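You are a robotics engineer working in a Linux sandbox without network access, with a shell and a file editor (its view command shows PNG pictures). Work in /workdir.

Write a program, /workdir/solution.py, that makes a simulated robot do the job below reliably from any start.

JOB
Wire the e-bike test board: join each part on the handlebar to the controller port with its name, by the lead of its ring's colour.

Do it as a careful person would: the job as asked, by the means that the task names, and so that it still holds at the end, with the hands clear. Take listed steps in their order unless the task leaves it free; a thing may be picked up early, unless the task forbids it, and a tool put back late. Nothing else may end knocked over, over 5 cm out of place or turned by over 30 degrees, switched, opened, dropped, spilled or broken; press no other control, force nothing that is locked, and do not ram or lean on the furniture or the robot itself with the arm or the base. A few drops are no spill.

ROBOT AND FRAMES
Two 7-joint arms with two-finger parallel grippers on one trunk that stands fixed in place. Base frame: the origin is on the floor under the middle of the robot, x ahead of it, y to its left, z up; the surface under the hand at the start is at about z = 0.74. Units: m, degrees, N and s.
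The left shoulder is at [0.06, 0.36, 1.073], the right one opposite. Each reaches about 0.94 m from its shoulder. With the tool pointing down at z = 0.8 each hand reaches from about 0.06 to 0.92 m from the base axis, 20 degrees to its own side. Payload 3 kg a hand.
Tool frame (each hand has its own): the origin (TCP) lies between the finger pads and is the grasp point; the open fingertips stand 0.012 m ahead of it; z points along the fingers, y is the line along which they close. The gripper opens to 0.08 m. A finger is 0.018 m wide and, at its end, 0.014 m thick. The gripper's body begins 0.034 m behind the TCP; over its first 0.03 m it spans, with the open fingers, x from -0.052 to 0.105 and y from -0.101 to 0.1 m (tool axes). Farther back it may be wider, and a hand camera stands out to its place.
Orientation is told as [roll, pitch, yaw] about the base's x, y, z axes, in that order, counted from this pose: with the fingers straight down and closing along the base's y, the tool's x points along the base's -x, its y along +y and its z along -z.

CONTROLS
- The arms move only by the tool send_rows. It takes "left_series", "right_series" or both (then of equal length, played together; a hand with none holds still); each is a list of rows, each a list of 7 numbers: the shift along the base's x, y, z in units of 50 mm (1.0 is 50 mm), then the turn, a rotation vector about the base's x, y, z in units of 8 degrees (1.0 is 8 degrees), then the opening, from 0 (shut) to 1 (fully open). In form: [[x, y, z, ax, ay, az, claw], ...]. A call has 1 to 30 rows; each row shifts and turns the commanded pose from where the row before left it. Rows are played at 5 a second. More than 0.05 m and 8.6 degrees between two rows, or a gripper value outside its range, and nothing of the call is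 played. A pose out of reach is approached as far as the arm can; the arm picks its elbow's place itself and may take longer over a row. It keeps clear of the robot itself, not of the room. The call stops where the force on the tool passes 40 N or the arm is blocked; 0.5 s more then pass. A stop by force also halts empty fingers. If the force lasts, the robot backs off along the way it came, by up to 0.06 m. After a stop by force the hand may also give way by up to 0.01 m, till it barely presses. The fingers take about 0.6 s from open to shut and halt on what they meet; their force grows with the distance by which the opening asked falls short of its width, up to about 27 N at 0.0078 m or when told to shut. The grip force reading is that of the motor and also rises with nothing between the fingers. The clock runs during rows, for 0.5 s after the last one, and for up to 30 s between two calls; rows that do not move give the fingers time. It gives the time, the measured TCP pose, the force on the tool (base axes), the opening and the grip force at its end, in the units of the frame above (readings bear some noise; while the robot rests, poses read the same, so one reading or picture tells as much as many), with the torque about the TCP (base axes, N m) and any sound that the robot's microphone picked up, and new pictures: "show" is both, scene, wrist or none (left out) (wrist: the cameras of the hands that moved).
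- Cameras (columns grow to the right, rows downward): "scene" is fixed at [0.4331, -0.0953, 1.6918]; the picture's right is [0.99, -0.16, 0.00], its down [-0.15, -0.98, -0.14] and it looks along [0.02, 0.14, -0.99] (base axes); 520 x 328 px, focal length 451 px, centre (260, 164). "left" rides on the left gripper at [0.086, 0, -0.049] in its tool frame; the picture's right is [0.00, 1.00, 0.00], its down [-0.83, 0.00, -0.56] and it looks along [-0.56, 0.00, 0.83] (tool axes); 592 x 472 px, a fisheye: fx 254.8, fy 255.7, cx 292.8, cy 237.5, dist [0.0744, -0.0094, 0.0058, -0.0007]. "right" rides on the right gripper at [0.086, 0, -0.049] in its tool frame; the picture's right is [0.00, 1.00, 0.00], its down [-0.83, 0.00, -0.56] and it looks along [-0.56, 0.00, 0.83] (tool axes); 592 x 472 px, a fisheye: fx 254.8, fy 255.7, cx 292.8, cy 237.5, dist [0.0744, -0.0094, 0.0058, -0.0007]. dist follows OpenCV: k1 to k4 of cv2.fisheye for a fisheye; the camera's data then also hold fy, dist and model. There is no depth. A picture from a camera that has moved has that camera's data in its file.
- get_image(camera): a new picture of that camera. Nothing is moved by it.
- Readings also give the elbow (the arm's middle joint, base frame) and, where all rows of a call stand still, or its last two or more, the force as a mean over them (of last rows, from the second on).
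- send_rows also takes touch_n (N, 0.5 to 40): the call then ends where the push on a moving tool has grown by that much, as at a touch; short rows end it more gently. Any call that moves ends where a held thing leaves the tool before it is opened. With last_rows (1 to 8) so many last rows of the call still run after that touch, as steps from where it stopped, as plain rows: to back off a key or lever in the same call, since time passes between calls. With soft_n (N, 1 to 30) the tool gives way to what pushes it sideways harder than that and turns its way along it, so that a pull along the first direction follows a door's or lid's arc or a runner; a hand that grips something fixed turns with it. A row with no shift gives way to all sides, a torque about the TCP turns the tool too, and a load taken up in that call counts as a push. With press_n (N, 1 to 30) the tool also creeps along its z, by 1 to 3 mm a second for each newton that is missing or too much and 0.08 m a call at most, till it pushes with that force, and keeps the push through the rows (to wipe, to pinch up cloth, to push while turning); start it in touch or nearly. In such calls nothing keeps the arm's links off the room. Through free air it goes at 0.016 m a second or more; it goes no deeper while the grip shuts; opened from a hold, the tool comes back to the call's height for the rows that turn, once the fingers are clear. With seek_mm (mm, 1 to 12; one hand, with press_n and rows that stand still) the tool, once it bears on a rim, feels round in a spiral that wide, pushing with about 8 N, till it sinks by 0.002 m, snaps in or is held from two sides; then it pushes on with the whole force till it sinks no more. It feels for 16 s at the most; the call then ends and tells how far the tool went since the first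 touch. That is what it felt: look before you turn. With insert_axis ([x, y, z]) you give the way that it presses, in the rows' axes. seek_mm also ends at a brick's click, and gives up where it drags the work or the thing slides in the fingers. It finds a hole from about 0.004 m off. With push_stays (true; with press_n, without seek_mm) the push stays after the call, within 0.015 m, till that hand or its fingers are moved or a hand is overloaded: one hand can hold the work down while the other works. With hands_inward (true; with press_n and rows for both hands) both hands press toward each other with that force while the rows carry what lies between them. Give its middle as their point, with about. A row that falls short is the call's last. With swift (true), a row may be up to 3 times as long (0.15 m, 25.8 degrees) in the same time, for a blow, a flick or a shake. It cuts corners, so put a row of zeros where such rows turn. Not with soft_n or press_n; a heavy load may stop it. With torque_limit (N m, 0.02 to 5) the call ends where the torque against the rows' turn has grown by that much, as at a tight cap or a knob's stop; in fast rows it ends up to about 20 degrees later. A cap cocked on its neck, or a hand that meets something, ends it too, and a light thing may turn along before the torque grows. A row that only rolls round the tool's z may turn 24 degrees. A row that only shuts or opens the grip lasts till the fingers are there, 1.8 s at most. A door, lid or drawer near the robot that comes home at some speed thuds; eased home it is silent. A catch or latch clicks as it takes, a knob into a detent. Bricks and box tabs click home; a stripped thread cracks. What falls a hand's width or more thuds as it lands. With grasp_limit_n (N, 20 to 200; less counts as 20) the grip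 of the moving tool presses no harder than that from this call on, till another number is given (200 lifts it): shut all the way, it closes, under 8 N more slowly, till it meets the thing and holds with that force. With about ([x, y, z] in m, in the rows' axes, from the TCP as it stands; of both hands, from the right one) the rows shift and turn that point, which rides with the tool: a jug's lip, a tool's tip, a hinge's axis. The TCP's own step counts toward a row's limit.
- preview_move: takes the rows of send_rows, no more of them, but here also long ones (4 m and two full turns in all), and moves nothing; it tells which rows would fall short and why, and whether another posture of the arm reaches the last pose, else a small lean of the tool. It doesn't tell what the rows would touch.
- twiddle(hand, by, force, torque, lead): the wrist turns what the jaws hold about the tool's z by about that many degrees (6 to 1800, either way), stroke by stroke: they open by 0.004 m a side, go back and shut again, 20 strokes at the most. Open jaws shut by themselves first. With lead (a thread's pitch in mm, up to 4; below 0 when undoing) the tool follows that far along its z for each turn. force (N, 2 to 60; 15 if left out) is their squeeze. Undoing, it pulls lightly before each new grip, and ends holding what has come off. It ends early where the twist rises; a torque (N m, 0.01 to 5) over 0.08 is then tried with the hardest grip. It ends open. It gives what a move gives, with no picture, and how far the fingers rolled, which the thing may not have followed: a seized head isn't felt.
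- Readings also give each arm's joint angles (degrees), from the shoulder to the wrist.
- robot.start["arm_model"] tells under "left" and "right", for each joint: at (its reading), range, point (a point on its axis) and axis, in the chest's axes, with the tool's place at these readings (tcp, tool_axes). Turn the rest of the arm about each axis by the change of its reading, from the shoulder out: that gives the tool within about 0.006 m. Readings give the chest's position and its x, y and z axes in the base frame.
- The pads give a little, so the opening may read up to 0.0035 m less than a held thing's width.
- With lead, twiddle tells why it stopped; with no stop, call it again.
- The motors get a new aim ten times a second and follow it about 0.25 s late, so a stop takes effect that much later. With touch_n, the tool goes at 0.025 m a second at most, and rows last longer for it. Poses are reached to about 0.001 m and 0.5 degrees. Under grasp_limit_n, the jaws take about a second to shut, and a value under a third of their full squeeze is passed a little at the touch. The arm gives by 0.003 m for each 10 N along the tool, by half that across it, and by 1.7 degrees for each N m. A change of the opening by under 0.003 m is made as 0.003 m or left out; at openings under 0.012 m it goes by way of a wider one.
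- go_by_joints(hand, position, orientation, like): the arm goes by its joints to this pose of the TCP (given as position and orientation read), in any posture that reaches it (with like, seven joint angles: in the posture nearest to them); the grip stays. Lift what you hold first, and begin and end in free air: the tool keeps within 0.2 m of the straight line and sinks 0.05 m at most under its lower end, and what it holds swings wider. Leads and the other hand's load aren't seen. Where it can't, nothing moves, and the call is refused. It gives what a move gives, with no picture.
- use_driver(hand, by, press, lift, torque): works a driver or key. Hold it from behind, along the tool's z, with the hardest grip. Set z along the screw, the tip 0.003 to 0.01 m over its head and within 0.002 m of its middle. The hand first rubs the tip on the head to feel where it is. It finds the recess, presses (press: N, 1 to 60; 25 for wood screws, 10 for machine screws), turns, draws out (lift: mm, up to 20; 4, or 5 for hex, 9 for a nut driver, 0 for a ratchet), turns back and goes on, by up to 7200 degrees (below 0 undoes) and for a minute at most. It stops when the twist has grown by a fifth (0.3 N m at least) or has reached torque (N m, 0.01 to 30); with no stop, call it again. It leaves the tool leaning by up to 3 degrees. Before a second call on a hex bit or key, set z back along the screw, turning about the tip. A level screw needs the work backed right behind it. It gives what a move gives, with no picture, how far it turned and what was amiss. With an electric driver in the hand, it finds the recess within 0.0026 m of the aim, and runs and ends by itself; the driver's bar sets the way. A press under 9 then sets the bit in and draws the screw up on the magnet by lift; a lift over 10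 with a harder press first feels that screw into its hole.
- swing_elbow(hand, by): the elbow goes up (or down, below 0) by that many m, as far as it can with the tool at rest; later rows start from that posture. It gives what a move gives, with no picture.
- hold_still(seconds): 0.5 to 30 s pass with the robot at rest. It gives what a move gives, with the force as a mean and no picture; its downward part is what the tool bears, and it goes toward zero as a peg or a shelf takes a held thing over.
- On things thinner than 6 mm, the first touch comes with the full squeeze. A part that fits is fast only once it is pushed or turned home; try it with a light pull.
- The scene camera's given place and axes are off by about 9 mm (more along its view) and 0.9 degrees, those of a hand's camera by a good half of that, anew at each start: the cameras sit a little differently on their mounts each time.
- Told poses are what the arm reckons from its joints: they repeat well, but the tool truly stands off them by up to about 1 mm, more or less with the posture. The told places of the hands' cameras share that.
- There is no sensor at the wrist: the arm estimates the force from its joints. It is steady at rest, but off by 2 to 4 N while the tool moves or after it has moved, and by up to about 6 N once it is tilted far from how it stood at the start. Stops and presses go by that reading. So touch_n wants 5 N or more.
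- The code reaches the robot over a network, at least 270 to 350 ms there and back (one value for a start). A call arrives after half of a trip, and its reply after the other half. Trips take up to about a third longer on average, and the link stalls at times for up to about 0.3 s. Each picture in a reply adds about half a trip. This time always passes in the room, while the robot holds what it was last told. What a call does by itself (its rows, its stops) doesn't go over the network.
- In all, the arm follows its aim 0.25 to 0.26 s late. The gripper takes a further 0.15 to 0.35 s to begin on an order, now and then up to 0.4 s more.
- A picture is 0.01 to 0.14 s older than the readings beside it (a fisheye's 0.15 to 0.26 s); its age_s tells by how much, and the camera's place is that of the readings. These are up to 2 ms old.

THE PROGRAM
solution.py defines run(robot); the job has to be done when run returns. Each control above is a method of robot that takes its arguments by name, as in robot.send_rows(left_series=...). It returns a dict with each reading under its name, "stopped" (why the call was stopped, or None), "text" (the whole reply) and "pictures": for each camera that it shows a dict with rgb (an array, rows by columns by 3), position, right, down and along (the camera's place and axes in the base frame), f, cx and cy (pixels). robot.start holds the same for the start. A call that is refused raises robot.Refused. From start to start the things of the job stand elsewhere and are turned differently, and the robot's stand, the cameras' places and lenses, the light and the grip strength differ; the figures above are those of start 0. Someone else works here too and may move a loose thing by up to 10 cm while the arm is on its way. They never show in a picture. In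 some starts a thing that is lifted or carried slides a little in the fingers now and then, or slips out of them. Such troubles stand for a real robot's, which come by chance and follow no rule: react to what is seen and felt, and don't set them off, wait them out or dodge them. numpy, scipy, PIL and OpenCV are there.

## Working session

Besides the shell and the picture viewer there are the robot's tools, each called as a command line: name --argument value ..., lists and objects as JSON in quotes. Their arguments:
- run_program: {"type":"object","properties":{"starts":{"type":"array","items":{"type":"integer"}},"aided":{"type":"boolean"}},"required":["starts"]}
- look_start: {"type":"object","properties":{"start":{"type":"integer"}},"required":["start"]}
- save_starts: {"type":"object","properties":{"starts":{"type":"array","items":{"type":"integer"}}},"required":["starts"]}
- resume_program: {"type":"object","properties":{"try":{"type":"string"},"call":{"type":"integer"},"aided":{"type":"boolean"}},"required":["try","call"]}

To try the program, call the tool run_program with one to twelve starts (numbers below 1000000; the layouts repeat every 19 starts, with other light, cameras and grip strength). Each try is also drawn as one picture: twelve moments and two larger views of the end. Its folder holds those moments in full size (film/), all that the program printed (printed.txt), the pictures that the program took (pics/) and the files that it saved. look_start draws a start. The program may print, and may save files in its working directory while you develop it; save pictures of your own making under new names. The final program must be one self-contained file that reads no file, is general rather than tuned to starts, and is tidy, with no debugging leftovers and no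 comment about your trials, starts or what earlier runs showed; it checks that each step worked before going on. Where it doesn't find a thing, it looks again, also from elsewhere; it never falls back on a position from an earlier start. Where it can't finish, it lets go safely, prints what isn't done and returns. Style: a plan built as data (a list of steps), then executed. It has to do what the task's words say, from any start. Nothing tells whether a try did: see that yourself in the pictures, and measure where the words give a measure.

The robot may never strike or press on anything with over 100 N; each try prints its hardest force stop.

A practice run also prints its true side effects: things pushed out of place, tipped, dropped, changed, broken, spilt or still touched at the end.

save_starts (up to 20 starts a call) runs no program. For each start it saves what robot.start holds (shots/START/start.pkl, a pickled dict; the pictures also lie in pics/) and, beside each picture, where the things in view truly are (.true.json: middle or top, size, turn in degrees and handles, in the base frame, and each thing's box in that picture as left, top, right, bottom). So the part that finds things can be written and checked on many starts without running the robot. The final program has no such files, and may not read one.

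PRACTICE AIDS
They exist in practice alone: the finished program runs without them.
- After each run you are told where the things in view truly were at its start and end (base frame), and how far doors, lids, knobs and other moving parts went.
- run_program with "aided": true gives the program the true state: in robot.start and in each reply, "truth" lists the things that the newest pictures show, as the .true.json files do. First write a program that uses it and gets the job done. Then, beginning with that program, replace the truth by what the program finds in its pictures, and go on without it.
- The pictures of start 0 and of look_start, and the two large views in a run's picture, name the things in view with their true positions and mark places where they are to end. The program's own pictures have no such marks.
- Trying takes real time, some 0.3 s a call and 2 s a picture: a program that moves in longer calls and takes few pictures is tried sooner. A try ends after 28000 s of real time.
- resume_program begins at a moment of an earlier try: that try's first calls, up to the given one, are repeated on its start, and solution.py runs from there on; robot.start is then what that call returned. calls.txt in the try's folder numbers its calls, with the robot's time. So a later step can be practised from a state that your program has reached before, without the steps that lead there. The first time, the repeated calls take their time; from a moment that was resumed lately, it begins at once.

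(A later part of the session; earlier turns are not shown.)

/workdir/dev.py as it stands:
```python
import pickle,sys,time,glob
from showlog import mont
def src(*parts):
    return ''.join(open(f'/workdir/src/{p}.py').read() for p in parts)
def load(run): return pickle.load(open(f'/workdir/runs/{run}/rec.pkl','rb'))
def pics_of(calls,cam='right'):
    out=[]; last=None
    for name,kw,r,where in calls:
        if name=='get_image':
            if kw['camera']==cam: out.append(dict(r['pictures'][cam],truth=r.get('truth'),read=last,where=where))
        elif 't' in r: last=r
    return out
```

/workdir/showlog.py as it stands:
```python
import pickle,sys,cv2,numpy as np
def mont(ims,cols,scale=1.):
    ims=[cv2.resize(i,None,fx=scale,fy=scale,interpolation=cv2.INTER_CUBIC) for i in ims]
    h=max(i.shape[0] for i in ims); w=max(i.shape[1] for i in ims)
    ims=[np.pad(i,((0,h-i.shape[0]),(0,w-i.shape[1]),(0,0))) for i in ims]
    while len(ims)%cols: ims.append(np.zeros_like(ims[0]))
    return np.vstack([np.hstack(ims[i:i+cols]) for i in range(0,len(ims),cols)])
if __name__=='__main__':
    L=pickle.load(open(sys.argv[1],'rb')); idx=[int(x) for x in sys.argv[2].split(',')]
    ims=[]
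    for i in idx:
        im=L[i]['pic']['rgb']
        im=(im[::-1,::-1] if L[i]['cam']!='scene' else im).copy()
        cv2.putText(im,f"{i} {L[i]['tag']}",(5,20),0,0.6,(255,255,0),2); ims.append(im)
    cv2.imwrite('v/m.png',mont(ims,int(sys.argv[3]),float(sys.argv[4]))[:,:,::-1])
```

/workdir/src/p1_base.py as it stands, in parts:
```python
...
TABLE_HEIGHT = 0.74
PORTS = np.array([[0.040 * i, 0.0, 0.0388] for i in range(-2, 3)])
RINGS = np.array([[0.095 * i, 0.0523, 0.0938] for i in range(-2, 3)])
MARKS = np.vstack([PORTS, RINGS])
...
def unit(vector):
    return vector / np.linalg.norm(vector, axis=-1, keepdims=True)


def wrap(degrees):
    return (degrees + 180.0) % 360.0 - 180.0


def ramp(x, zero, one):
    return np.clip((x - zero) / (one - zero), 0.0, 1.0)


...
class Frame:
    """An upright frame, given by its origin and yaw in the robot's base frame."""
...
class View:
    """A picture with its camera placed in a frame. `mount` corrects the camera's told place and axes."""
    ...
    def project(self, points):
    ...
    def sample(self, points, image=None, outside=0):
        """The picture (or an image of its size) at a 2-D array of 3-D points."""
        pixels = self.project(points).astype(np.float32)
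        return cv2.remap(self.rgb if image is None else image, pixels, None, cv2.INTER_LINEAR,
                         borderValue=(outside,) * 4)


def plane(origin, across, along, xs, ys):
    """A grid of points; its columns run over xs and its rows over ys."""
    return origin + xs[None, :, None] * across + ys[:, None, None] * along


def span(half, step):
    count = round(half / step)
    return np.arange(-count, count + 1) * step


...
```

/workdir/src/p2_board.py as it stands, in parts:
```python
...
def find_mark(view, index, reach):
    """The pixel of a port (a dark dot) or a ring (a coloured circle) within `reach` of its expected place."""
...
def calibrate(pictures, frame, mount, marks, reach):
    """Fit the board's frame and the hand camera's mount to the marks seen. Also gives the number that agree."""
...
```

```bash
cd /workdir && cat > t_cal2.py <<'E'
from dev import *
exec(src('p1_base','p2_board'))
np.set_printoptions(suppress=True,precision=2,linewidth=200)
TR={0:(0.5717,0.0563),1:(0.5364,0.0917),3:(0.6424,0.0563),7:(0.7131,0.0563)}
for k,v in {2:0,8:0,9:0,11:0,5:1,6:1,4:3,10:3}.items(): TR[k]=TR[v]
def mod(p,e):
    q=dict(p); q['f']=p['f']*(1+e[0]); q['fy']=p['fy']*(1+e[0]+e[4]); q['cx']=p['cx']+255*e[1]; q['cy']=p['cy']+255*e[2]; q['dist']=np.array(p['dist'])+[e[3],0,0,0]; return q
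for s in range(12):
    st,c=load(f'007_start{s}'); P=pics_of(c)[:7]
    f=Frame((*TR[s],0.74),-45); m=np.zeros(6)
    for marks,reach in((range(5,10),0.025),(range(10),0.008)): f,m,k=calibrate(P,f,m,marks,reach)
    S=[]
    for p in P:
        v=View(p,f,m); seen={i:find_mark(v,i,0.004) for i in range(10)}; seen={i:x for i,x in seen.items() if x is not None}
        if seen: S.append((p,MARKS[list(seen)],np.array(list(seen.values()))))
    for mask in ([0,0,0,0,0],[1,0,0,0,0],[1,1,1,0,0],[1,1,1,1,1]):
        mask=np.array(mask)
        def mis(x): return np.vstack([View(mod(p,x[10:]*mask),Frame(x[:3],np.degrees(x[3])),x[4:10]).project(X)-px for p,X,px in S])
        r=optimize.least_squares(lambda x:np.r_[mis(x).ravel(),x[4:7]/0.02,x[7:10]/0.03,x[10:]/0.1],np.r_[f.origin,np.radians(f.yaw),m,np.zeros(5)],loss='soft_l1',f_scale=0.5,x_scale=0.01); x=r.x
        print(s,len(mis(x)),'rms',mis(x).std().round(2),'err',(x[:3]-[*TR[s],0.74])*1e3,np.round(np.degrees(x[3])+45,2),'mount',x[4:7]*1e3,np.degrees(x[7:10]),'lens%',x[10:]*100)
E
python t_cal2.py
```

```text
0 65 rms 0.19 err [ 0.98 -0.52  1.05] 0.12 mount [2.68 3.66 9.53] [ 0.02  0.17 -0.42] lens% [0. 0. 0. 0. 0.]
0 65 rms 0.17 err [ 0.89 -0.61  0.74] 0.13 mount [2.57 3.18 8.53] [-0.03  0.19 -0.42] lens% [0.4 0.  0.  0.  0. ]
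0 65 rms 0.17 err [ 0.87 -0.62  0.62] 0.13 mount [2.55 3.   8.58] [ 0.1   0.14 -0.42] lens% [ 0.4  -0.12 -0.25  0.    0.  ]
0 65 rms 0.16 err [ 0.84 -0.62  0.68] 0.13 mount [2.57 2.99 8.16] [ 0.09  0.12 -0.42] lens% [ 0.6  -0.15 -0.26 -0.2   0.08]
1 63 rms 0.14 err [0.57 0.06 1.39] 0.06 mount [ 7.25 -2.48  3.63] [ 0.15 -0.32  0.47] lens% [0. 0. 0. 0. 0.]
1 63 rms 0.13 err [0.56 0.03 1.29] 0.06 mount [ 7.22 -2.63  3.32] [ 0.13 -0.31  0.47] lens% [0.13 0.   0.   0.   0.  ]
1 63 rms 0.12 err [0.49 0.05 1.11] 0.05 mount [ 7.15 -2.88  3.43] [ 0.32 -0.58  0.49] lens% [ 0.1  -0.54 -0.35  0.    0.  ]
1 63 rms 0.11 err [0.49 0.05 1.08] 0.05 mount [ 7.14 -2.89  3.6 ] [ 0.32 -0.57  0.49] lens% [ 0.   -0.53 -0.34  0.11 -0.03]
2 66 rms 0.19 err [ 0.12 -0.36  0.49] 0.02 mount [2.55 0.58 5.55] [-0.32 -0.01 -0.28] lens% [0. 0. 0. 0. 0.]
2 66 rms 0.18 err [ 0.09 -0.41  0.33] 0.03 mount [2.48 0.32 5.05] [-0.35  0.01 -0.27] lens% [0.21 0.   0.   0.   0.  ]
2 66 rms 0.18 err [ 0.05 -0.4   0.25] 0.02 mount [2.42 0.22 5.1 ] [-0.29 -0.14 -0.26] lens% [ 0.19 -0.29 -0.12  0.    0.  ]
2 66 rms 0.18 err [ 0.06 -0.39  0.26] 0.02 mount [2.43 0.22 5.02] [-0.29 -0.15 -0.26] lens% [ 0.24 -0.31 -0.11 -0.05 -0.01]
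3 66 rms 0.16 err [0.47 0.2  1.66] -0.0 mount [ 1.63  0.69 -2.2 ] [ 0.62  0.21 -0.3 ] lens% [0. 0. 0. 0. 0.]
3 66 rms 0.14 err [0.39 0.11 1.39] 0.01 mount [ 1.54  0.32 -2.96] [ 0.59  0.23 -0.3 ] lens% [0.3 0.  0.  0.  0. ]
3 66 rms 0.14 err [0.37 0.12 1.26] 0.0 mount [ 1.49  0.14 -2.9 ] [ 0.71  0.09 -0.3 ] lens% [ 0.29 -0.28 -0.23  0.    0.  ]
3 66 rms 0.14 err [0.38 0.13 1.27] 0.0 mount [ 1.49  0.17 -2.95] [ 0.7   0.08 -0.3 ] lens% [ 0.35 -0.29 -0.19 -0.06 -0.05]
4 63 rms 0.16 err [-1.12 -0.11  0.79] -0.07 mount [ 0.6   3.53 -7.06] [-0.45 -0.41  0.57] lens% [0. 0. 0. 0. 0.]
4 63 rms 0.15 err [-1.12 -0.23  0.57] -0.06 mount [ 0.47  3.23 -7.73] [-0.47 -0.4   0.57] lens% [0.26 0.   0.   0.   0.  ]
4 63 rms 0.14 err [-1.15 -0.2   0.47] -0.07 mount [ 0.38  3.08 -7.64] [-0.37 -0.6   0.58] lens% [ 0.24 -0.42 -0.2   0.    0.  ]
4 63 rms 0.14 err [-1.15 -0.22  0.48] -0.07 mount [ 0.38  3.07 -7.7 ] [-0.36 -0.6   0.58] lens% [ 0.26 -0.4  -0.23 -0.01  0.05]
5 65 rms 0.15 err [ 0.66 -0.41  0.92] -0.09 mount [-3.31 -1.26 -2.04] [-0.5  -0.43  0.  ] lens% [0. 0. 0. 0. 0.]
5 65 rms 0.15 err [ 0.65 -0.42  0.9 ] -0.09 mount [-3.32 -1.29 -2.09] [-0.5  -0.43  0.  ] lens% [0.02 0.   0.   0.   0.  ]
5 65 rms 0.14 err [ 0.68 -0.46  0.76] -0.08 mount [-3.33 -1.49 -2.04] [-0.33 -0.38 -0.01] lens% [ 0.02  0.11 -0.33  0.    0.  ]
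5 65 rms 0.14 err [ 0.65 -0.49  0.8 ] -0.09 mount [-3.31 -1.58 -2.13] [-0.3  -0.36 -0.01] lens% [-0.01  0.15 -0.43  0.04  0.18]
6 66 rms 0.17 err [ 0.96 -0.38  1.51] 0.06 mount [-0.51 -4.67 -8.69] [-0.04  0.21  0.06] lens% [0. 0. 0. 0. 0.]
6 66 rms 0.17 err [ 0.96 -0.38  1.5 ] 0.06 mount [-0.51 -4.68 -8.72] [-0.04  0.21  0.06] lens% [0.01 0.   0.   0.   0.  ]
6 66 rms 0.16 err [ 0.9  -0.35  1.27] 0.05 mount [-0.57 -4.97 -8.59] [ 0.17 -0.02  0.07] lens% [-0.02 -0.47 -0.38  0.    0.  ]
6 66 rms 0.15 err [ 0.92 -0.35  1.22] 0.06 mount [-0.59 -4.96 -8.33] [ 0.16 -0.01  0.07] lens% [-0.14 -0.45 -0.35  0.13 -0.09]
7 68 rms 0.23 err [-0.93 -0.28  0.11] 0.03 mount [ 2.03 -1.87 -4.21] [ 0.12 -0.33  0.15] lens% [0. 0. 0. 0. 0.]
7 68 rms 0.23 err [-0.94 -0.36 -0.15] 0.04 mount [ 1.95 -2.18 -4.68] [ 0.1  -0.32  0.15] lens% [0.2 0.  0.  0.  0. ]
7 68 rms 0.22 err [-0.93 -0.35 -0.23] 0.04 mount [ 1.84 -2.3  -4.64] [ 0.18 -0.45  0.15] lens% [ 0.2  -0.28 -0.15  0.    0.  ]
7 68 rms 0.22 err [-0.92 -0.32 -0.2 ] 0.04 mount [ 1.85 -2.18 -4.7 ] [ 0.15 -0.45  0.15] lens% [ 0.28 -0.29 -0.06 -0.08 -0.15]
8 64 rms 0.15 err [-0.66 -0.49  0.54] -0.05 mount [ 5.26  3.21 -2.15] [-0.2  -0.44  0.07] lens% [0. 0. 0. 0. 0.]
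8 64 rms 0.14 err [-0.69 -0.62  0.31] -0.04 mount [ 5.13  2.86 -2.96] [-0.23 -0.43  0.07] lens% [0.31 0.   0.   0.   0.  ]
8 64 rms 0.13 err [-0.65 -0.67  0.17] -0.03 mount [ 5.11  2.66 -2.93] [-0.08 -0.39  0.06] lens% [ 0.31  0.08 -0.28  0.    0.  ]
8 64 rms 0.13 err [-0.65 -0.65  0.19] -0.03 mount [ 5.13  2.68 -3.2 ] [-0.1  -0.41  0.06] lens% [ 0.48  0.04 -0.25 -0.17 -0.01]
9 65 rms 0.37 err [ 1.73 -1.94  1.73] -0.09 mount [-2.39 -0.97 11.37] [ 0.03  0.25 -0.4 ] lens% [0. 0. 0. 0. 0.]
9 65 rms 0.37 err [ 1.73 -1.94  1.73] -0.09 mount [-2.39 -0.98 11.34] [ 0.03  0.25 -0.4 ] lens% [0.01 0.   0.   0.   0.  ]
9 65 rms 0.35 err [ 1.93 -2.11  1.71] -0.06 mount [-2.14 -1.04 11.27] [ 0.1   0.86 -0.46] lens% [ 0.05  1.28 -0.14  0.    0.  ]
9 65 rms 0.34 err [ 2.06 -1.99  1.73] -0.05 mount [-2.18 -0.72 11.77] [ 0.06  0.84 -0.45] lens% [-0.01  1.22  0.05 -0.04 -0.34]
10 63 rms 0.16 err [ 1.47 -0.82  1.85] 0.02 mount [-2.37 -2.67  2.22] [-0.52  0.15 -0.21] lens% [0. 0. 0. 0. 0.]
10 63 rms 0.16 err [ 1.46 -0.83  1.82] 0.02 mount [-2.38 -2.71  2.14] [-0.52  0.15 -0.21] lens% [0.03 0.   0.   0.   0.  ]
10 63 rms 0.13 err [ 1.34 -0.75  1.66] -0.01 mount [-2.53 -2.92  2.28] [-0.37 -0.33 -0.17] lens% [-0.01 -0.98 -0.27  0.    0.  ]
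10 63 rms 0.13 err [ 1.34 -0.75  1.63] -0.0 mount [-2.53 -2.93  2.47] [-0.37 -0.33 -0.17] lens% [-0.11 -0.98 -0.26  0.12 -0.03]
11 66 rms 0.31 err [0.9  1.48 2.51] -0.08 mount [ 1.38  2.69 -2.21] [-0.5   0.68 -0.27] lens% [0. 0. 0. 0. 0.]
11 66 rms 0.31 err [0.96 1.52 2.65] -0.08 mount [ 1.44  2.89 -1.67] [-0.49  0.67 -0.27] lens% [-0.21  0.    0.    0.    0.  ]
11 66 rms 0.3 err [0.79 1.61 2.51] -0.11 mount [ 1.3   2.75 -1.64] [-0.44  0.2  -0.22] lens% [-0.22 -0.95 -0.09  0.    0.  ]
11 66 rms 0.28 err [0.89 1.5  2.38] -0.09 mount [ 1.22  2.77 -0.52] [-0.38  0.35 -0.24] lens% [-0.8  -0.66 -0.11  0.53 -0.15]
```

```bash
cd /workdir && sed -i 's/0.0, 0.0388\]/0.0, 0.040]/; s/0.0523, 0.0938\]/0.0523, 0.095]/' src/p1_base.py && cat > t_cal3.py <<'E'
from dev import *
exec(src('p1_base','p2_board'))
np.set_printoptions(suppress=True,precision=2,linewidth=200)
TR={0:(0.5717,0.0563),1:(0.5364,0.0917),3:(0.6424,0.0563),7:(0.7131,0.0563)}
for k,v in {2:0,8:0,9:0,11:0,5:1,6:1,4:3,10:3}.items(): TR[k]=TR[v]
cal={}
for s in range(12):
    st,c=load(f'007_start{s}'); P=pics_of(c)
    f=Frame((*TR[s],0.74),-45); m=np.zeros(6)
    for marks,reach in((range(5,10),0.025),(range(10),0.008),(range(10),0.004)): f,m,k=calibrate(P[:7],f,m,marks,reach)
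    cal[s]=(f.origin,f.yaw,m)
    if s not in (0,9,11): continue
    for j,p in enumerate(P):
        v=View(p,f,m); seen={i:find_mark(v,i,0.006) for i in range(10)}; seen={i:x for i,x in seen.items() if x is not None}
        if seen:
            e=np.array(list(seen.values()))-v.project(MARKS[list(seen)]); print(s,j,len(e),e.mean(0),e.std(0),round(p['age_s'],2),p['read']['right_joint angles'])
pickle.dump(cal,open('cal7.pkl','wb'))
ims=[]
for s in range(12):
    st,c=load(f'007_start{s}'); P=pics_of(c); ims.append(P[5]['rgb'][::-1,::-1][120:440,40:560])
cv2.imwrite('v/m.png',mont(ims,3)[:,:,::-1])
E
python t_cal3.py
```

```text
0 0 10 [ 0.11 -0.21] [0.08 0.07] 0.2 [16.2, 8.9, 22.9, 142.5, 19.0, -0.5, -26.0]
0 1 10 [-0.2   0.04] [0.14 0.06] 0.19 [85.1, 26.8, -35.0, 132.4, 3.6, -1.0, 28.1]
0 2 10 [0.   0.15] [0.16 0.17] 0.18 [27.4, 26.7, 7.6, 130.9, -15.3, -9.2, 4.5]
0 3 10 [ 0.18 -0.19] [0.3  0.11] 0.2 [-24.3, 38.2, 48.5, 124.4, -28.6, 9.5, -24.8]
0 4 8 [0.08 0.02] [0.18 0.09] 0.21 [-2.7, 46.3, 30.7, 70.4, -28.2, 86.7, -15.3]
0 5 9 [0.07 0.14] [0.06 0.04] 0.19 [-17.5, 10.5, 43.5, 131.5, -11.3, 41.3, -10.7]
0 6 8 [-0.21  0.03] [0.11 0.06] 0.18 [9.1, 32.4, 43.7, 97.2, -20.0, 77.9, 14.5]
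0 11 7 [0.42 0.19] [0.16 0.29] 0.2 [4.5, 41.0, 21.7, 116.8, -42.4, 7.9, 15.3]
0 12 9 [ 0.7  -0.01] [1.1  0.16] 0.19 [10.2, 38.4, 27.2, 111.5, -40.1, 17.3, 21.1]
9 0 10 [-0.08  0.37] [0.09 0.06] 0.23 [16.7, 8.3, 23.2, 143.5, 17.3, -0.9, -23.5]
9 1 10 [ 0.32 -0.18] [0.31 0.09] 0.24 [87.2, 26.4, -37.0, 132.4, 2.2, -0.2, 30.0]
9 2 10 [-0.57  0.01] [0.2  0.05] 0.25 [27.1, 25.8, 8.4, 131.1, -15.0, -8.3, 4.6]
9 3 10 [ 0.33 -0.03] [0.25 0.13] 0.24 [-24.7, 37.2, 49.4, 125.0, -27.0, 9.6, -25.5]
9 4 8 [-0.1   0.15] [0.09 0.11] 0.23 [-2.8, 45.2, 30.9, 71.3, -27.8, 86.7, -15.1]
9 5 9 [ 0.89 -0.34] [0.07 0.11] 0.25 [-17.4, 9.1, 43.7, 131.7, -9.3, 42.0, -11.8]
9 6 8 [-0.19  0.03] [0.06 0.04] 0.25 [9.2, 32.1, 44.1, 96.8, -20.0, 78.5, 14.9]
9 11 7 [-0.16  0.22] [0.13 0.19] 0.24 [-6.9, 45.4, 33.0, 114.4, -61.7, 14.4, 28.2]
9 12 8 [-0.06  0.24] [0.18 0.17] 0.26 [-0.7, 43.3, 39.0, 109.7, -55.9, 23.1, 30.9]
11 0 10 [-0.41  0.25] [0.15 0.03] 0.19 [18.5, 11.0, 20.0, 140.0, 2.8, 0.1, -10.4]
11 1 10 [0.   0.01] [0.24 0.07] 0.2 [81.3, 27.9, -33.3, 129.4, -9.2, 0.5, 39.8]
11 2 9 [0.39 0.17] [0.36 0.13] 0.19 [28.1, 28.6, 5.9, 127.6, -24.4, -8.1, 13.6]
11 3 10 [-0.42 -0.38] [0.32 0.2 ] 0.18 [-23.4, 40.5, 48.1, 122.1, -34.0, 9.9, -20.0]
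11 4 9 [0.   0.22] [0.21 0.1 ] 0.19 [-2.6, 48.5, 32.4, 67.9, -29.8, 87.6, -14.1]
11 5 9 [ 0.08 -0.15] [0.12 0.09] 0.18 [-21.3, 13.8, 47.9, 129.6, -15.4, 42.0, -6.9]
11 6 9 [ 0.3  -0.22] [0.12 0.08] 0.21 [9.3, 36.3, 45.3, 93.2, -22.7, 80.0, 16.4]
11 11 4 [-0.1   0.25] [0.18 0.07] 0.21 [-0.1, 42.6, 26.3, 115.6, -51.6, 10.3, 22.1]
11 12 9 [-0.34 -0.11] [1.36 0.15] 0.18 [5.6, 40.3, 32.2, 110.5, -47.1, 19.6, 25.9]
```

View /workdir/v/m.png

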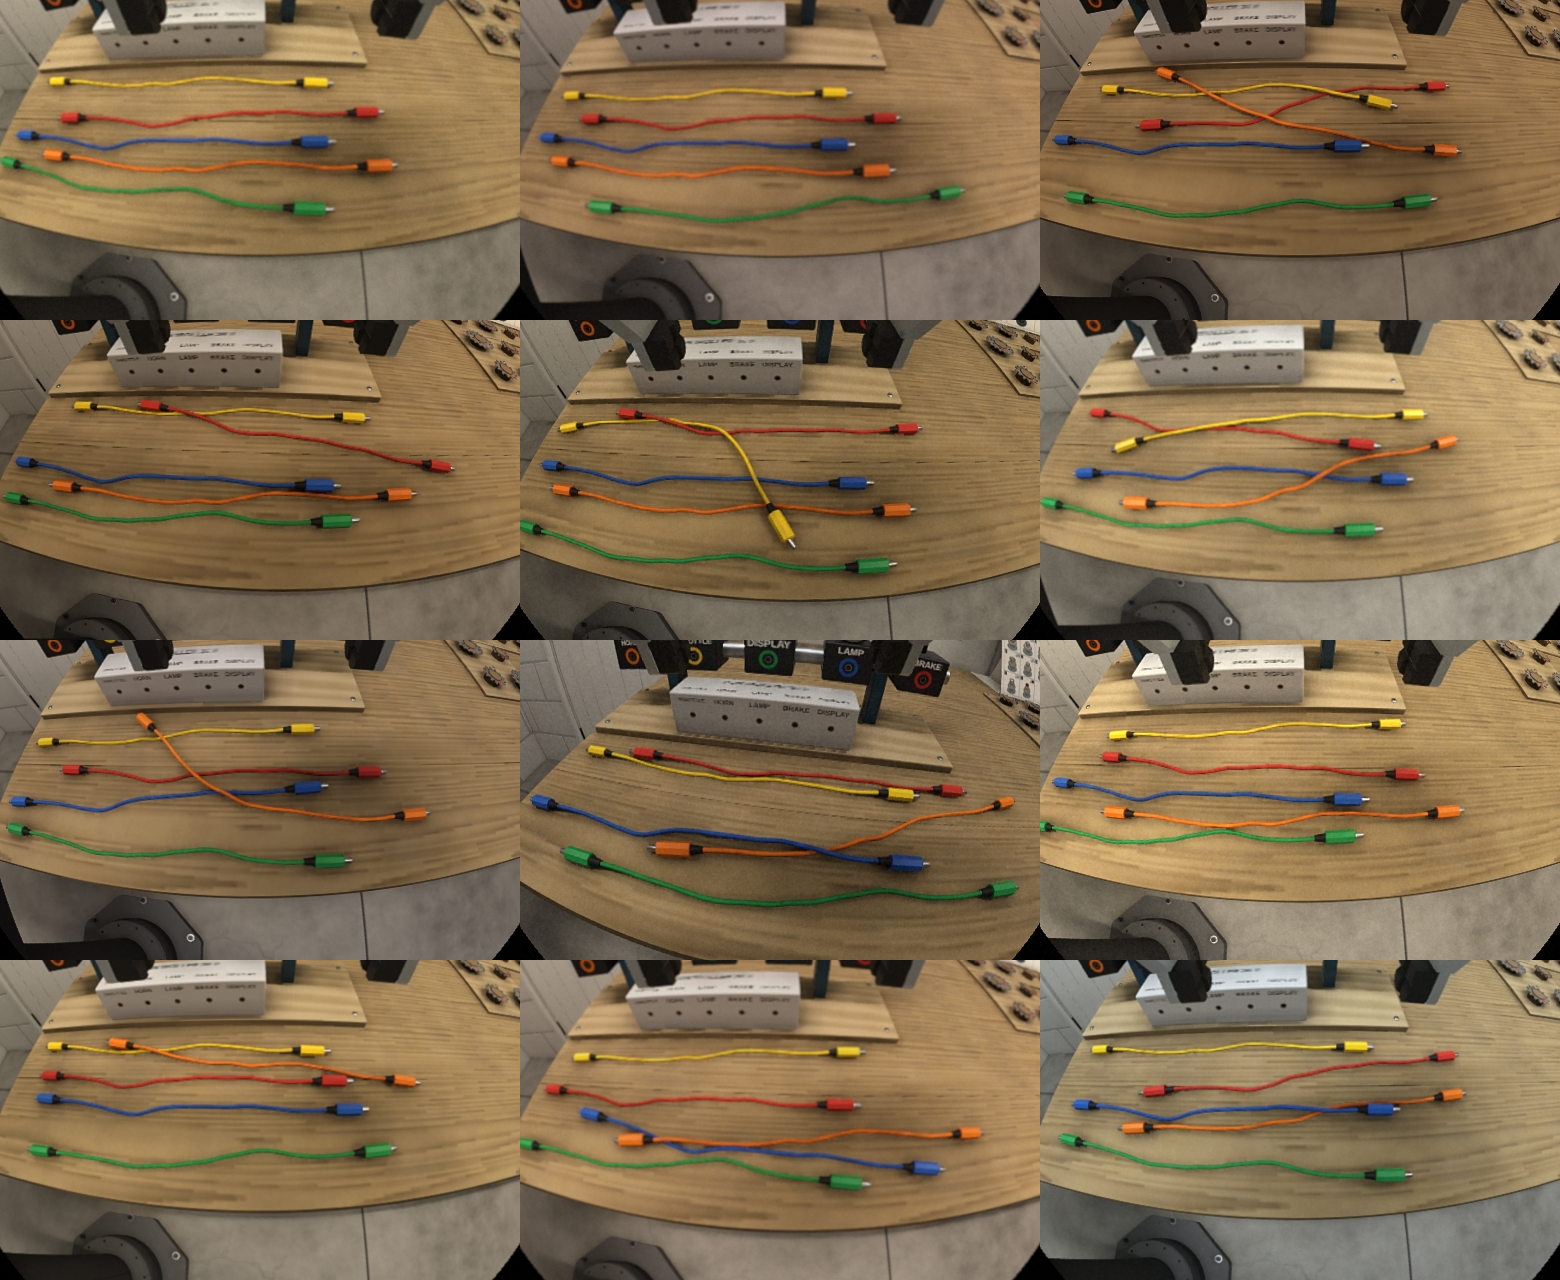

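```bash
cd /workdir && cat > t_col.py <<'E'
from dev import *
exec(src('p1_base','p2_board'))
np.set_printoptions(suppress=True,precision=2,linewidth=220)
cal=pickle.load(open('cal7.pkl','rb'))
ims=[]
for s in range(12):
    st,c=load(f'007_start{s}'); P=pics_of(c); o,y,m=cal[s]; f=Frame(o,y)
    V=[View(p,f,m) for p in P]
    white=np.median(np.vstack([v.sample(plane(np.array([0,0,0.026]),U,Z,span(0.09,0.002),span(0.006,0.002))).reshape(-1,3) for v in V[:4]]),0)
    wood=[np.median(v.sample(plane(np.array([0.05,-0.11,0]),U,N,span(0.2,0.004),span(0.08,0.004))).reshape(-1,3),0) for v in V[4:7]]
    ring=[]
    for i in range(5):
        a=np.arange(0,6.28,0.2); pts=RINGS[i]+0.0095*(np.cos(a)[:,None]*U+np.sin(a)[:,None]*Z)
        ring.append(np.median(V[2].sample(pts[None])[0],0))
    print(s,'white',white,'wood',np.array(wood).astype(int).tolist(),'rings',np.array(ring).astype(int).tolist())
    if s in(0,2,3,7,10,11):
        im=np.full((420,560,3),40,np.uint8)
        for v,p in zip(V[4:12],P[4:12]):
            X=v.sample(plane(np.array([0.05,-0.11,0.003]),U,N,span(0.28,0.0007),span(0.09,0.0007))).reshape(-1,3).astype(float)
            X=X[X.max(1)>35]; w=white/white.max(); Y=X/w; mx=Y.max(1); 
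            hsv=cv2.cvtColor((Y/400).astype(np.float32)[None],cv2.COLOR_RGB2HSV)[0]
            h=(hsv[:,0]+20)%360; xx=np.clip(np.where(h<90,h*4,360+(h-90)*1.1),0,559).astype(int); yy=(410-hsv[:,1]*400).astype(int)
            im[yy,xx]=np.clip(X*1.2,0,255)
        for hh in range(-20,70,10): cv2.putText(im,str(hh),((hh+20)*4,415),0,0.35,(255,255,255),1)
        for ss in range(10): cv2.putText(im,str(ss/10),(0,410-ss*40),0,0.35,(255,255,255),1)
        cv2.putText(im,str(s),(520,20),0,0.6,(255,255,255),1); ims.append(im)
cv2.imwrite('v/m.png',mont(ims,3)[:,:,::-1])
E
python t_col.py
```

```text
0 white [111. 101.  86.] wood [[171, 136, 89], [154, 120, 76], [145, 114, 73]] rings [[156, 73, 24], [173, 136, 25], [30, 101, 45], [28, 55, 101], [111, 29, 22]]
1 white [99. 86. 77.] wood [[142, 108, 73], [138, 103, 68], [148, 112, 76]] rings [[135, 61, 21], [154, 117, 21], [27, 90, 41], [28, 52, 101], [116, 29, 23]]
2 white [97. 82. 70.] wood [[142, 107, 69], [123, 92, 58], [148, 112, 71]] rings [[147, 66, 21], [161, 120, 19], [27, 89, 38], [27, 49, 94], [116, 28, 21]]
3 white [89. 78. 65.] wood [[137, 105, 67], [124, 95, 59], [131, 101, 63]] rings [[131, 60, 18], [147, 111, 16], [24, 85, 35], [25, 47, 88], [112, 28, 20]]
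4 white [83. 75. 64.] wood [[131, 103, 66], [127, 100, 63], [127, 99, 63]] rings [[143, 68, 23], [148, 116, 19], [24, 87, 37], [25, 49, 90], [109, 28, 21]]
5 white [106.  99.  89.] wood [[159, 130, 89], [159, 129, 87], [148, 120, 81]] rings [[144, 69, 25], [159, 129, 24], [27, 99, 46], [30, 59, 113], [125, 34, 27]]
6 white [96. 86. 78.] wood [[159, 126, 87], [128, 100, 67], [137, 108, 74]] rings [[141, 67, 23], [156, 122, 21], [25, 89, 40], [24, 50, 101], [109, 27, 22]]
7 white [85. 77. 70.] wood [[128, 103, 69], [120, 94, 62], [109, 86, 57]] rings [[122, 57, 18], [132, 105, 17], [19, 75, 32], [20, 40, 82], [90, 22, 17]]
8 white [114. 104.  89.] wood [[177, 142, 93], [164, 131, 84], [162, 128, 84]] rings [[187, 92, 33], [195, 156, 28], [34, 114, 51], [34, 63, 111], [130, 35, 25]]
9 white [115. 104.  90.] wood [[162, 128, 85], [145, 115, 73], [142, 112, 73]] rings [[169, 80, 28], [185, 145, 26], [33, 109, 49], [33, 62, 114], [130, 36, 28]]
10 white [121. 107.  94.] wood [[164, 128, 87], [151, 116, 77], [168, 129, 87]] rings [[166, 78, 28], [185, 143, 27], [35, 108, 50], [34, 61, 114], [134, 35, 27]]
11 white [100. 100.  95.] wood [[144, 124, 91], [140, 120, 87], [170, 146, 108]] rings [[146, 76, 30], [164, 139, 33], [27, 106, 53], [29, 62, 122], [123, 36, 30]]
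```

View /workdir/v/m.png

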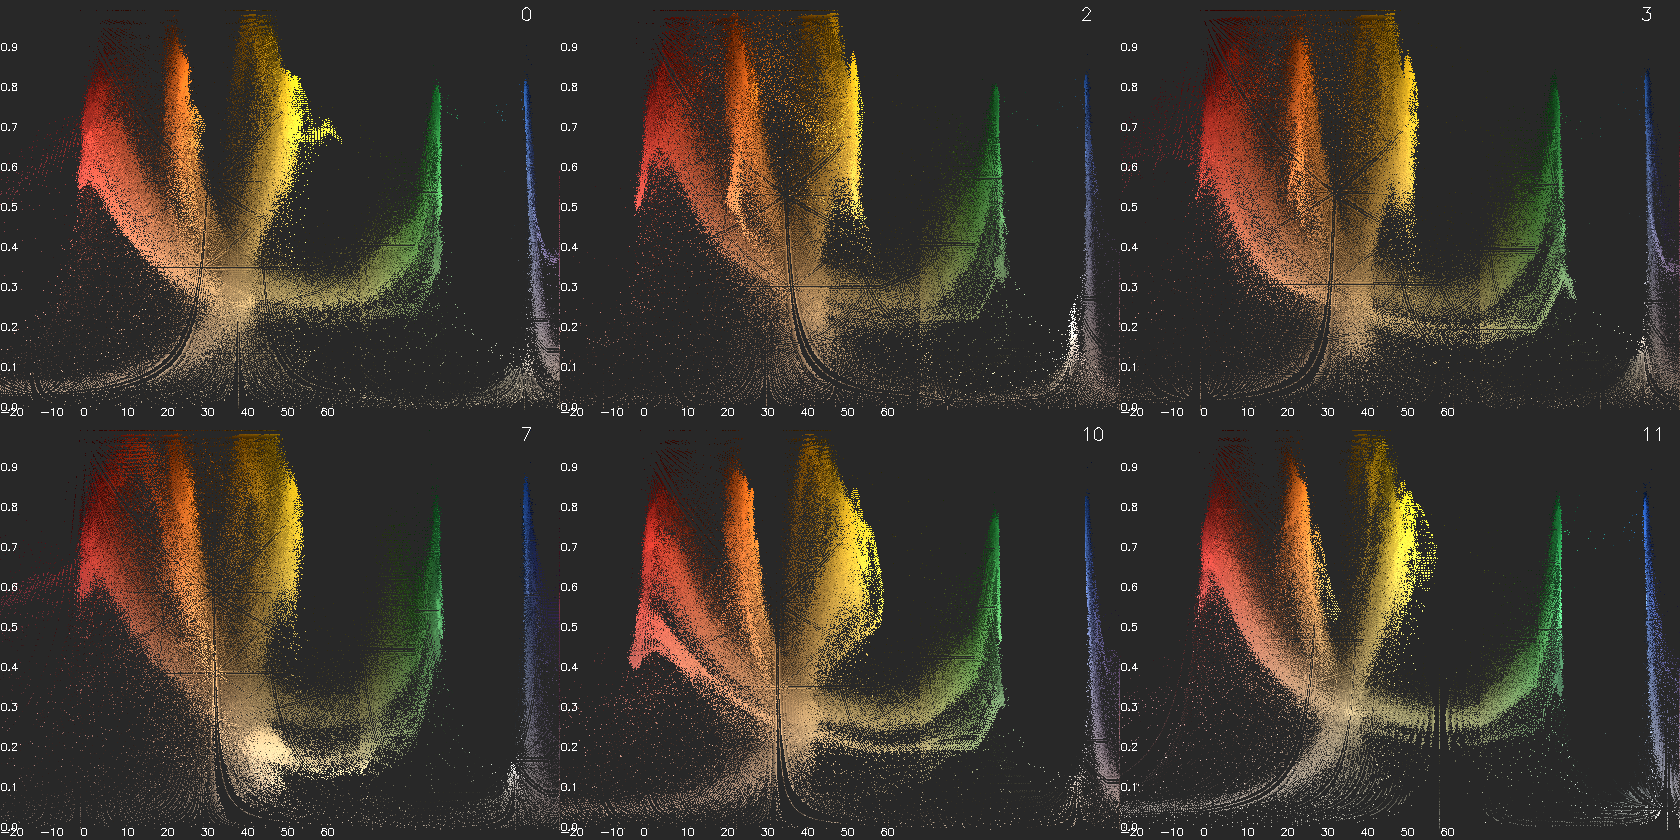

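```bash
cd /workdir && cat > src/p3_read.py <<'E'


def label_image(views, centre, half_width, half_height):
    """The word on an upright face, cut to its ink and scaled to a fixed size, and its width over its height."""
    step = 0.00025
    grid = plane(centre, U, -Z, span(half_width, step), span(half_height, step))
    view = min(views, key=lambda v: np.linalg.norm(v.position - centre))
    grey = view.sample(grid).astype(np.float32).mean(2)
    stroke = cv2.getStructuringElement(cv2.MORPH_RECT, (1, 2 * round(0.7 * half_height / step) + 1))
    ink = cv2.morphologyEx(grey, cv2.MORPH_TOPHAT if centre[1] > 0 else cv2.MORPH_BLACKHAT, stroke)
    bounds = []
    for axis in (1, 0):
        profile = np.sqrt((ink ** 2).mean(axis))
        inked = np.flatnonzero(profile > 0.5 * np.percentile(profile, 75) + 0.5 * profile.min())
        bounds.append((inked[0], inked[-1] + 1))
        ink = ink[inked[0]:inked[-1] + 1] if axis else ink[:, inked[0]:inked[-1] + 1]
    word = cv2.resize(ink, (96, 16), interpolation=cv2.INTER_AREA)
    return word, ink.shape[1] / ink.shape[0]


def match_names(views):
    """For each part the index of the port that bears the same word, and how clearly this beats any swap."""
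    parts = [label_image(views, ring + 0.0195 * Z, 0.0275, 0.007) for ring in RINGS]
    ports = [label_image(views, port + 0.0192 * Z, 0.0195, 0.0055) for port in PORTS]

    def likeness(part, port):
        a, b = (cv2.GaussianBlur(word, (0, 0), 1.5) for word in (part[0], port[0]))
        shape = cv2.matchTemplate(a[1:-1, 2:-2], b, cv2.TM_CCOEFF_NORMED).max()
        return shape - 0.5 * abs(math.log(part[1] / port[1]))

    table = np.array([[likeness(part, port) for port in ports] for part in parts])
    order = optimize.linear_sum_assignment(-table)[1]
    chosen = table[:, order]
    gain = chosen.diagonal()[:, None] + chosen.diagonal() - chosen - chosen.T
    return order, gain[~np.eye(len(order), dtype=bool)].min(), parts, ports, table


class Palette:
    """Tells the leads' colours, which are those of the rings, from wood, grey and black."""
    HUES = {"red": 0, "orange": 25, "yellow": 50, "green": 130, "blue": 220, "purple": 290}

    def __init__(self, views):
        def median(points):
            return np.median(np.vstack([view.sample(points).reshape(-1, 3) for view in views]), 0)

        self.white = median(plane(0.026 * Z, U, Z, span(0.09, 0.002), span(0.006, 0.002)))
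        self.wood = median(plane(-0.06 * N, U, N, span(0.12, 0.003), span(0.04, 0.003)))
        circle = 0.0095 * np.array([[math.cos(a), 0.0, math.sin(a)] for a in np.arange(0, 6.28, 0.2)])
        rings = np.array([median((ring + circle)[None]) for ring in RINGS])
        self.tints = self.tint(rings)
        hues = cv2.cvtColor((rings / self.white).astype(np.float32)[None], cv2.COLOR_RGB2HSV)[0, :, 0]
        self.names = [min(self.HUES, key=lambda name: abs(wrap(self.HUES[name] - hue))) for hue in hues]

    def tint(self, rgb):
        """Chromaticity, with that of the wood at zero; very dark pixels tend there too."""
        balanced = (rgb + 0.02 * self.wood) / self.white
        wood = self.wood / self.white
        return (balanced / balanced.sum(-1, keepdims=True) - wood / wood.sum()).astype(np.float32)

    def classify(self, rgb):
        """For each lead an image of how much of each pixel it covers, and one of how black the pixel is."""
        smooth = cv2.GaussianBlur(rgb.astype(np.float32), (0, 0), 0.6)
        tint, grey = self.tint(smooth), self.tint(self.white)
        bases = np.clip(self.tints @ grey / (grey @ grey), 0, 1)[:, None] * grey
        nearness = tint @ unit(self.tints).T
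        closest = nearness.argmax(2)
        lit = ramp(smooth.max(2), 14, 30)
        covers = []
        for lead, (pure, base) in enumerate(zip(self.tints, bases)):
            share = (tint - base) @ (pure - base) / ((pure - base) @ (pure - base))
            covers.append((ramp(share, 0.2, 0.7) * (closest == lead) * lit).astype(np.float32))
        black = ramp(smooth.max(2) / self.wood.max(), 0.6, 0.3) * (1 - np.sum(covers, 0))
        return covers, black.astype(np.float32)
E
cat > t_read.py <<'E'
from dev import *
exec(src('p1_base','p2_board','p3_read'))
np.set_printoptions(suppress=True,precision=2,linewidth=220)
cal=pickle.load(open('cal7.pkl','rb'))
rows=[]; ims=[]
for s in range(12):
    st,c=load(f'007_start{s}'); P=pics_of(c); o,y,m=cal[s]; f=Frame(o,y)
    V=[View(p,f,m) for p in P]
    order,margin,parts,ports,table=match_names(V[1:4]); pal=Palette(V[1:4])
    print(s,order,round(margin,2),table[range(5),order],np.array([p[1] for p in parts]),np.array([ports[i][1] for i in order]),pal.names)
    rows.append(np.hstack([np.pad(cv2.resize(w/w.max()*255,(144,24)),3) for w,_ in parts+ports]))
    if s in (3,7,10):
      for j in (5,7,11,12):
        t=time.time(); cov,blk=pal.classify(V[j].rgb); t=time.time()-t
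        col=np.array([[255,128,0],[255,255,0],[0,255,0],[0,80,255],[255,0,0]])
        im=90*(1-blk[...,None])*(1-sum(cov))[...,None]+sum(c[...,None]*k for c,k in zip(cov,col))
        ims.append(im.astype(np.uint8)[::-1,::-1][:,70:-70])
print(t)
cv2.imwrite('v/w.png',np.vstack(rows).astype(np.uint8)); cv2.imwrite('v/m.png',mont(ims,4,0.9)[:,:,::-1])
E
python t_read.py
```

```text
0 [1 0 4 2 3] 0.55 [0.33 0.87 0.5  0.48 0.36] [2.79 6.39 4.28 2.67 3.22] [4.14 6.7  5.83 4.14 4.87] ['orange', 'yellow', 'green', 'blue', 'red']
1 [1 0 4 2 3] 0.9 [0.39 0.82 0.91 0.55 0.89] [2.79 6.63 5.79 2.73 4.62] [4.18 6.55 5.78 4.09 4.87] ['orange', 'yellow', 'green', 'blue', 'red']
2 [1 0 4 2 3] 0.64 [0.24 0.19 0.53 0.95 0.36] [2.77 4.64 4.24 3.93 3.5 ] [4.33 6.75 5.58 4.09 4.71] ['orange', 'yellow', 'green', 'blue', 'red']
3 [1 0 4 2 3] 0.58 [ 0.29 -0.08  0.47  0.47  0.31] [2.77 4.56 4.26 2.74 3.42] [4.14 7.11 5.83 3.75 4.87] ['orange', 'yellow', 'green', 'blue', 'red']
4 [1 0 4 2 3] 0.65 [ 0.28 -0.04  0.47  0.93  0.93] [2.74 4.69 4.15 3.97 4.81] [3.91 6.75 5.54 3.91 4.91] ['orange', 'yellow', 'green', 'blue', 'red']
5 [1 0 4 2 3] 0.91 [0.33 0.88 0.53 0.48 0.87] [2.77 6.6  4.28 2.79 4.62] [4.14 6.7  5.83 4.09 4.87] ['orange', 'yellow', 'green', 'blue', 'red']
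6 [1 0 4 2 3] 0.81 [0.27 0.89 0.45 0.44 0.19] [2.83 6.83 4.36 2.7  3.34] [4.18 6.75 6.05 4.09 5.09] ['orange', 'yellow', 'green', 'blue', 'red']
7 [1 0 4 2 3] 0.83 [0.27 0.88 0.4  0.48 0.26] [2.81 7.   4.24 2.77 3.34] [4.14 7.05 6.05 4.14 4.96] ['orange', 'yellow', 'green', 'blue', 'red']
8 [1 0 4 2 3] 0.03 [ 0.25  0.1   0.56  0.47 -0.1 ] [2.77 4.53 4.26 2.7  4.07] [3.91 6.65 5.36 3.91 4.87] ['orange', 'yellow', 'green', 'blue', 'red']
9 [1 0 4 2 3] 0.9 [0.93 0.91 0.47 0.53 0.37] [4.   6.83 4.38 2.7  3.34] [4.18 6.7  6.05 3.75 4.67] ['orange', 'yellow', 'green', 'blue', 'red']
10 [1 0 4 2 3] 0.66 [0.33 0.88 0.49 0.44 0.35] [2.88 6.57 4.3  2.67 3.27] [4.38 6.75 6.09 4.14 4.67] ['orange', 'yellow', 'green', 'blue', 'red']
11 [1 0 4 2 3] 0.19 [ 0.25  0.86  0.92  0.45 -0.1 ] [2.83 6.83 5.66 2.7  4.25] [4.33 6.75 5.83 4.09 4.71] ['orange', 'yellow', 'green', 'blue', 'red']
0.10421013832092285
```

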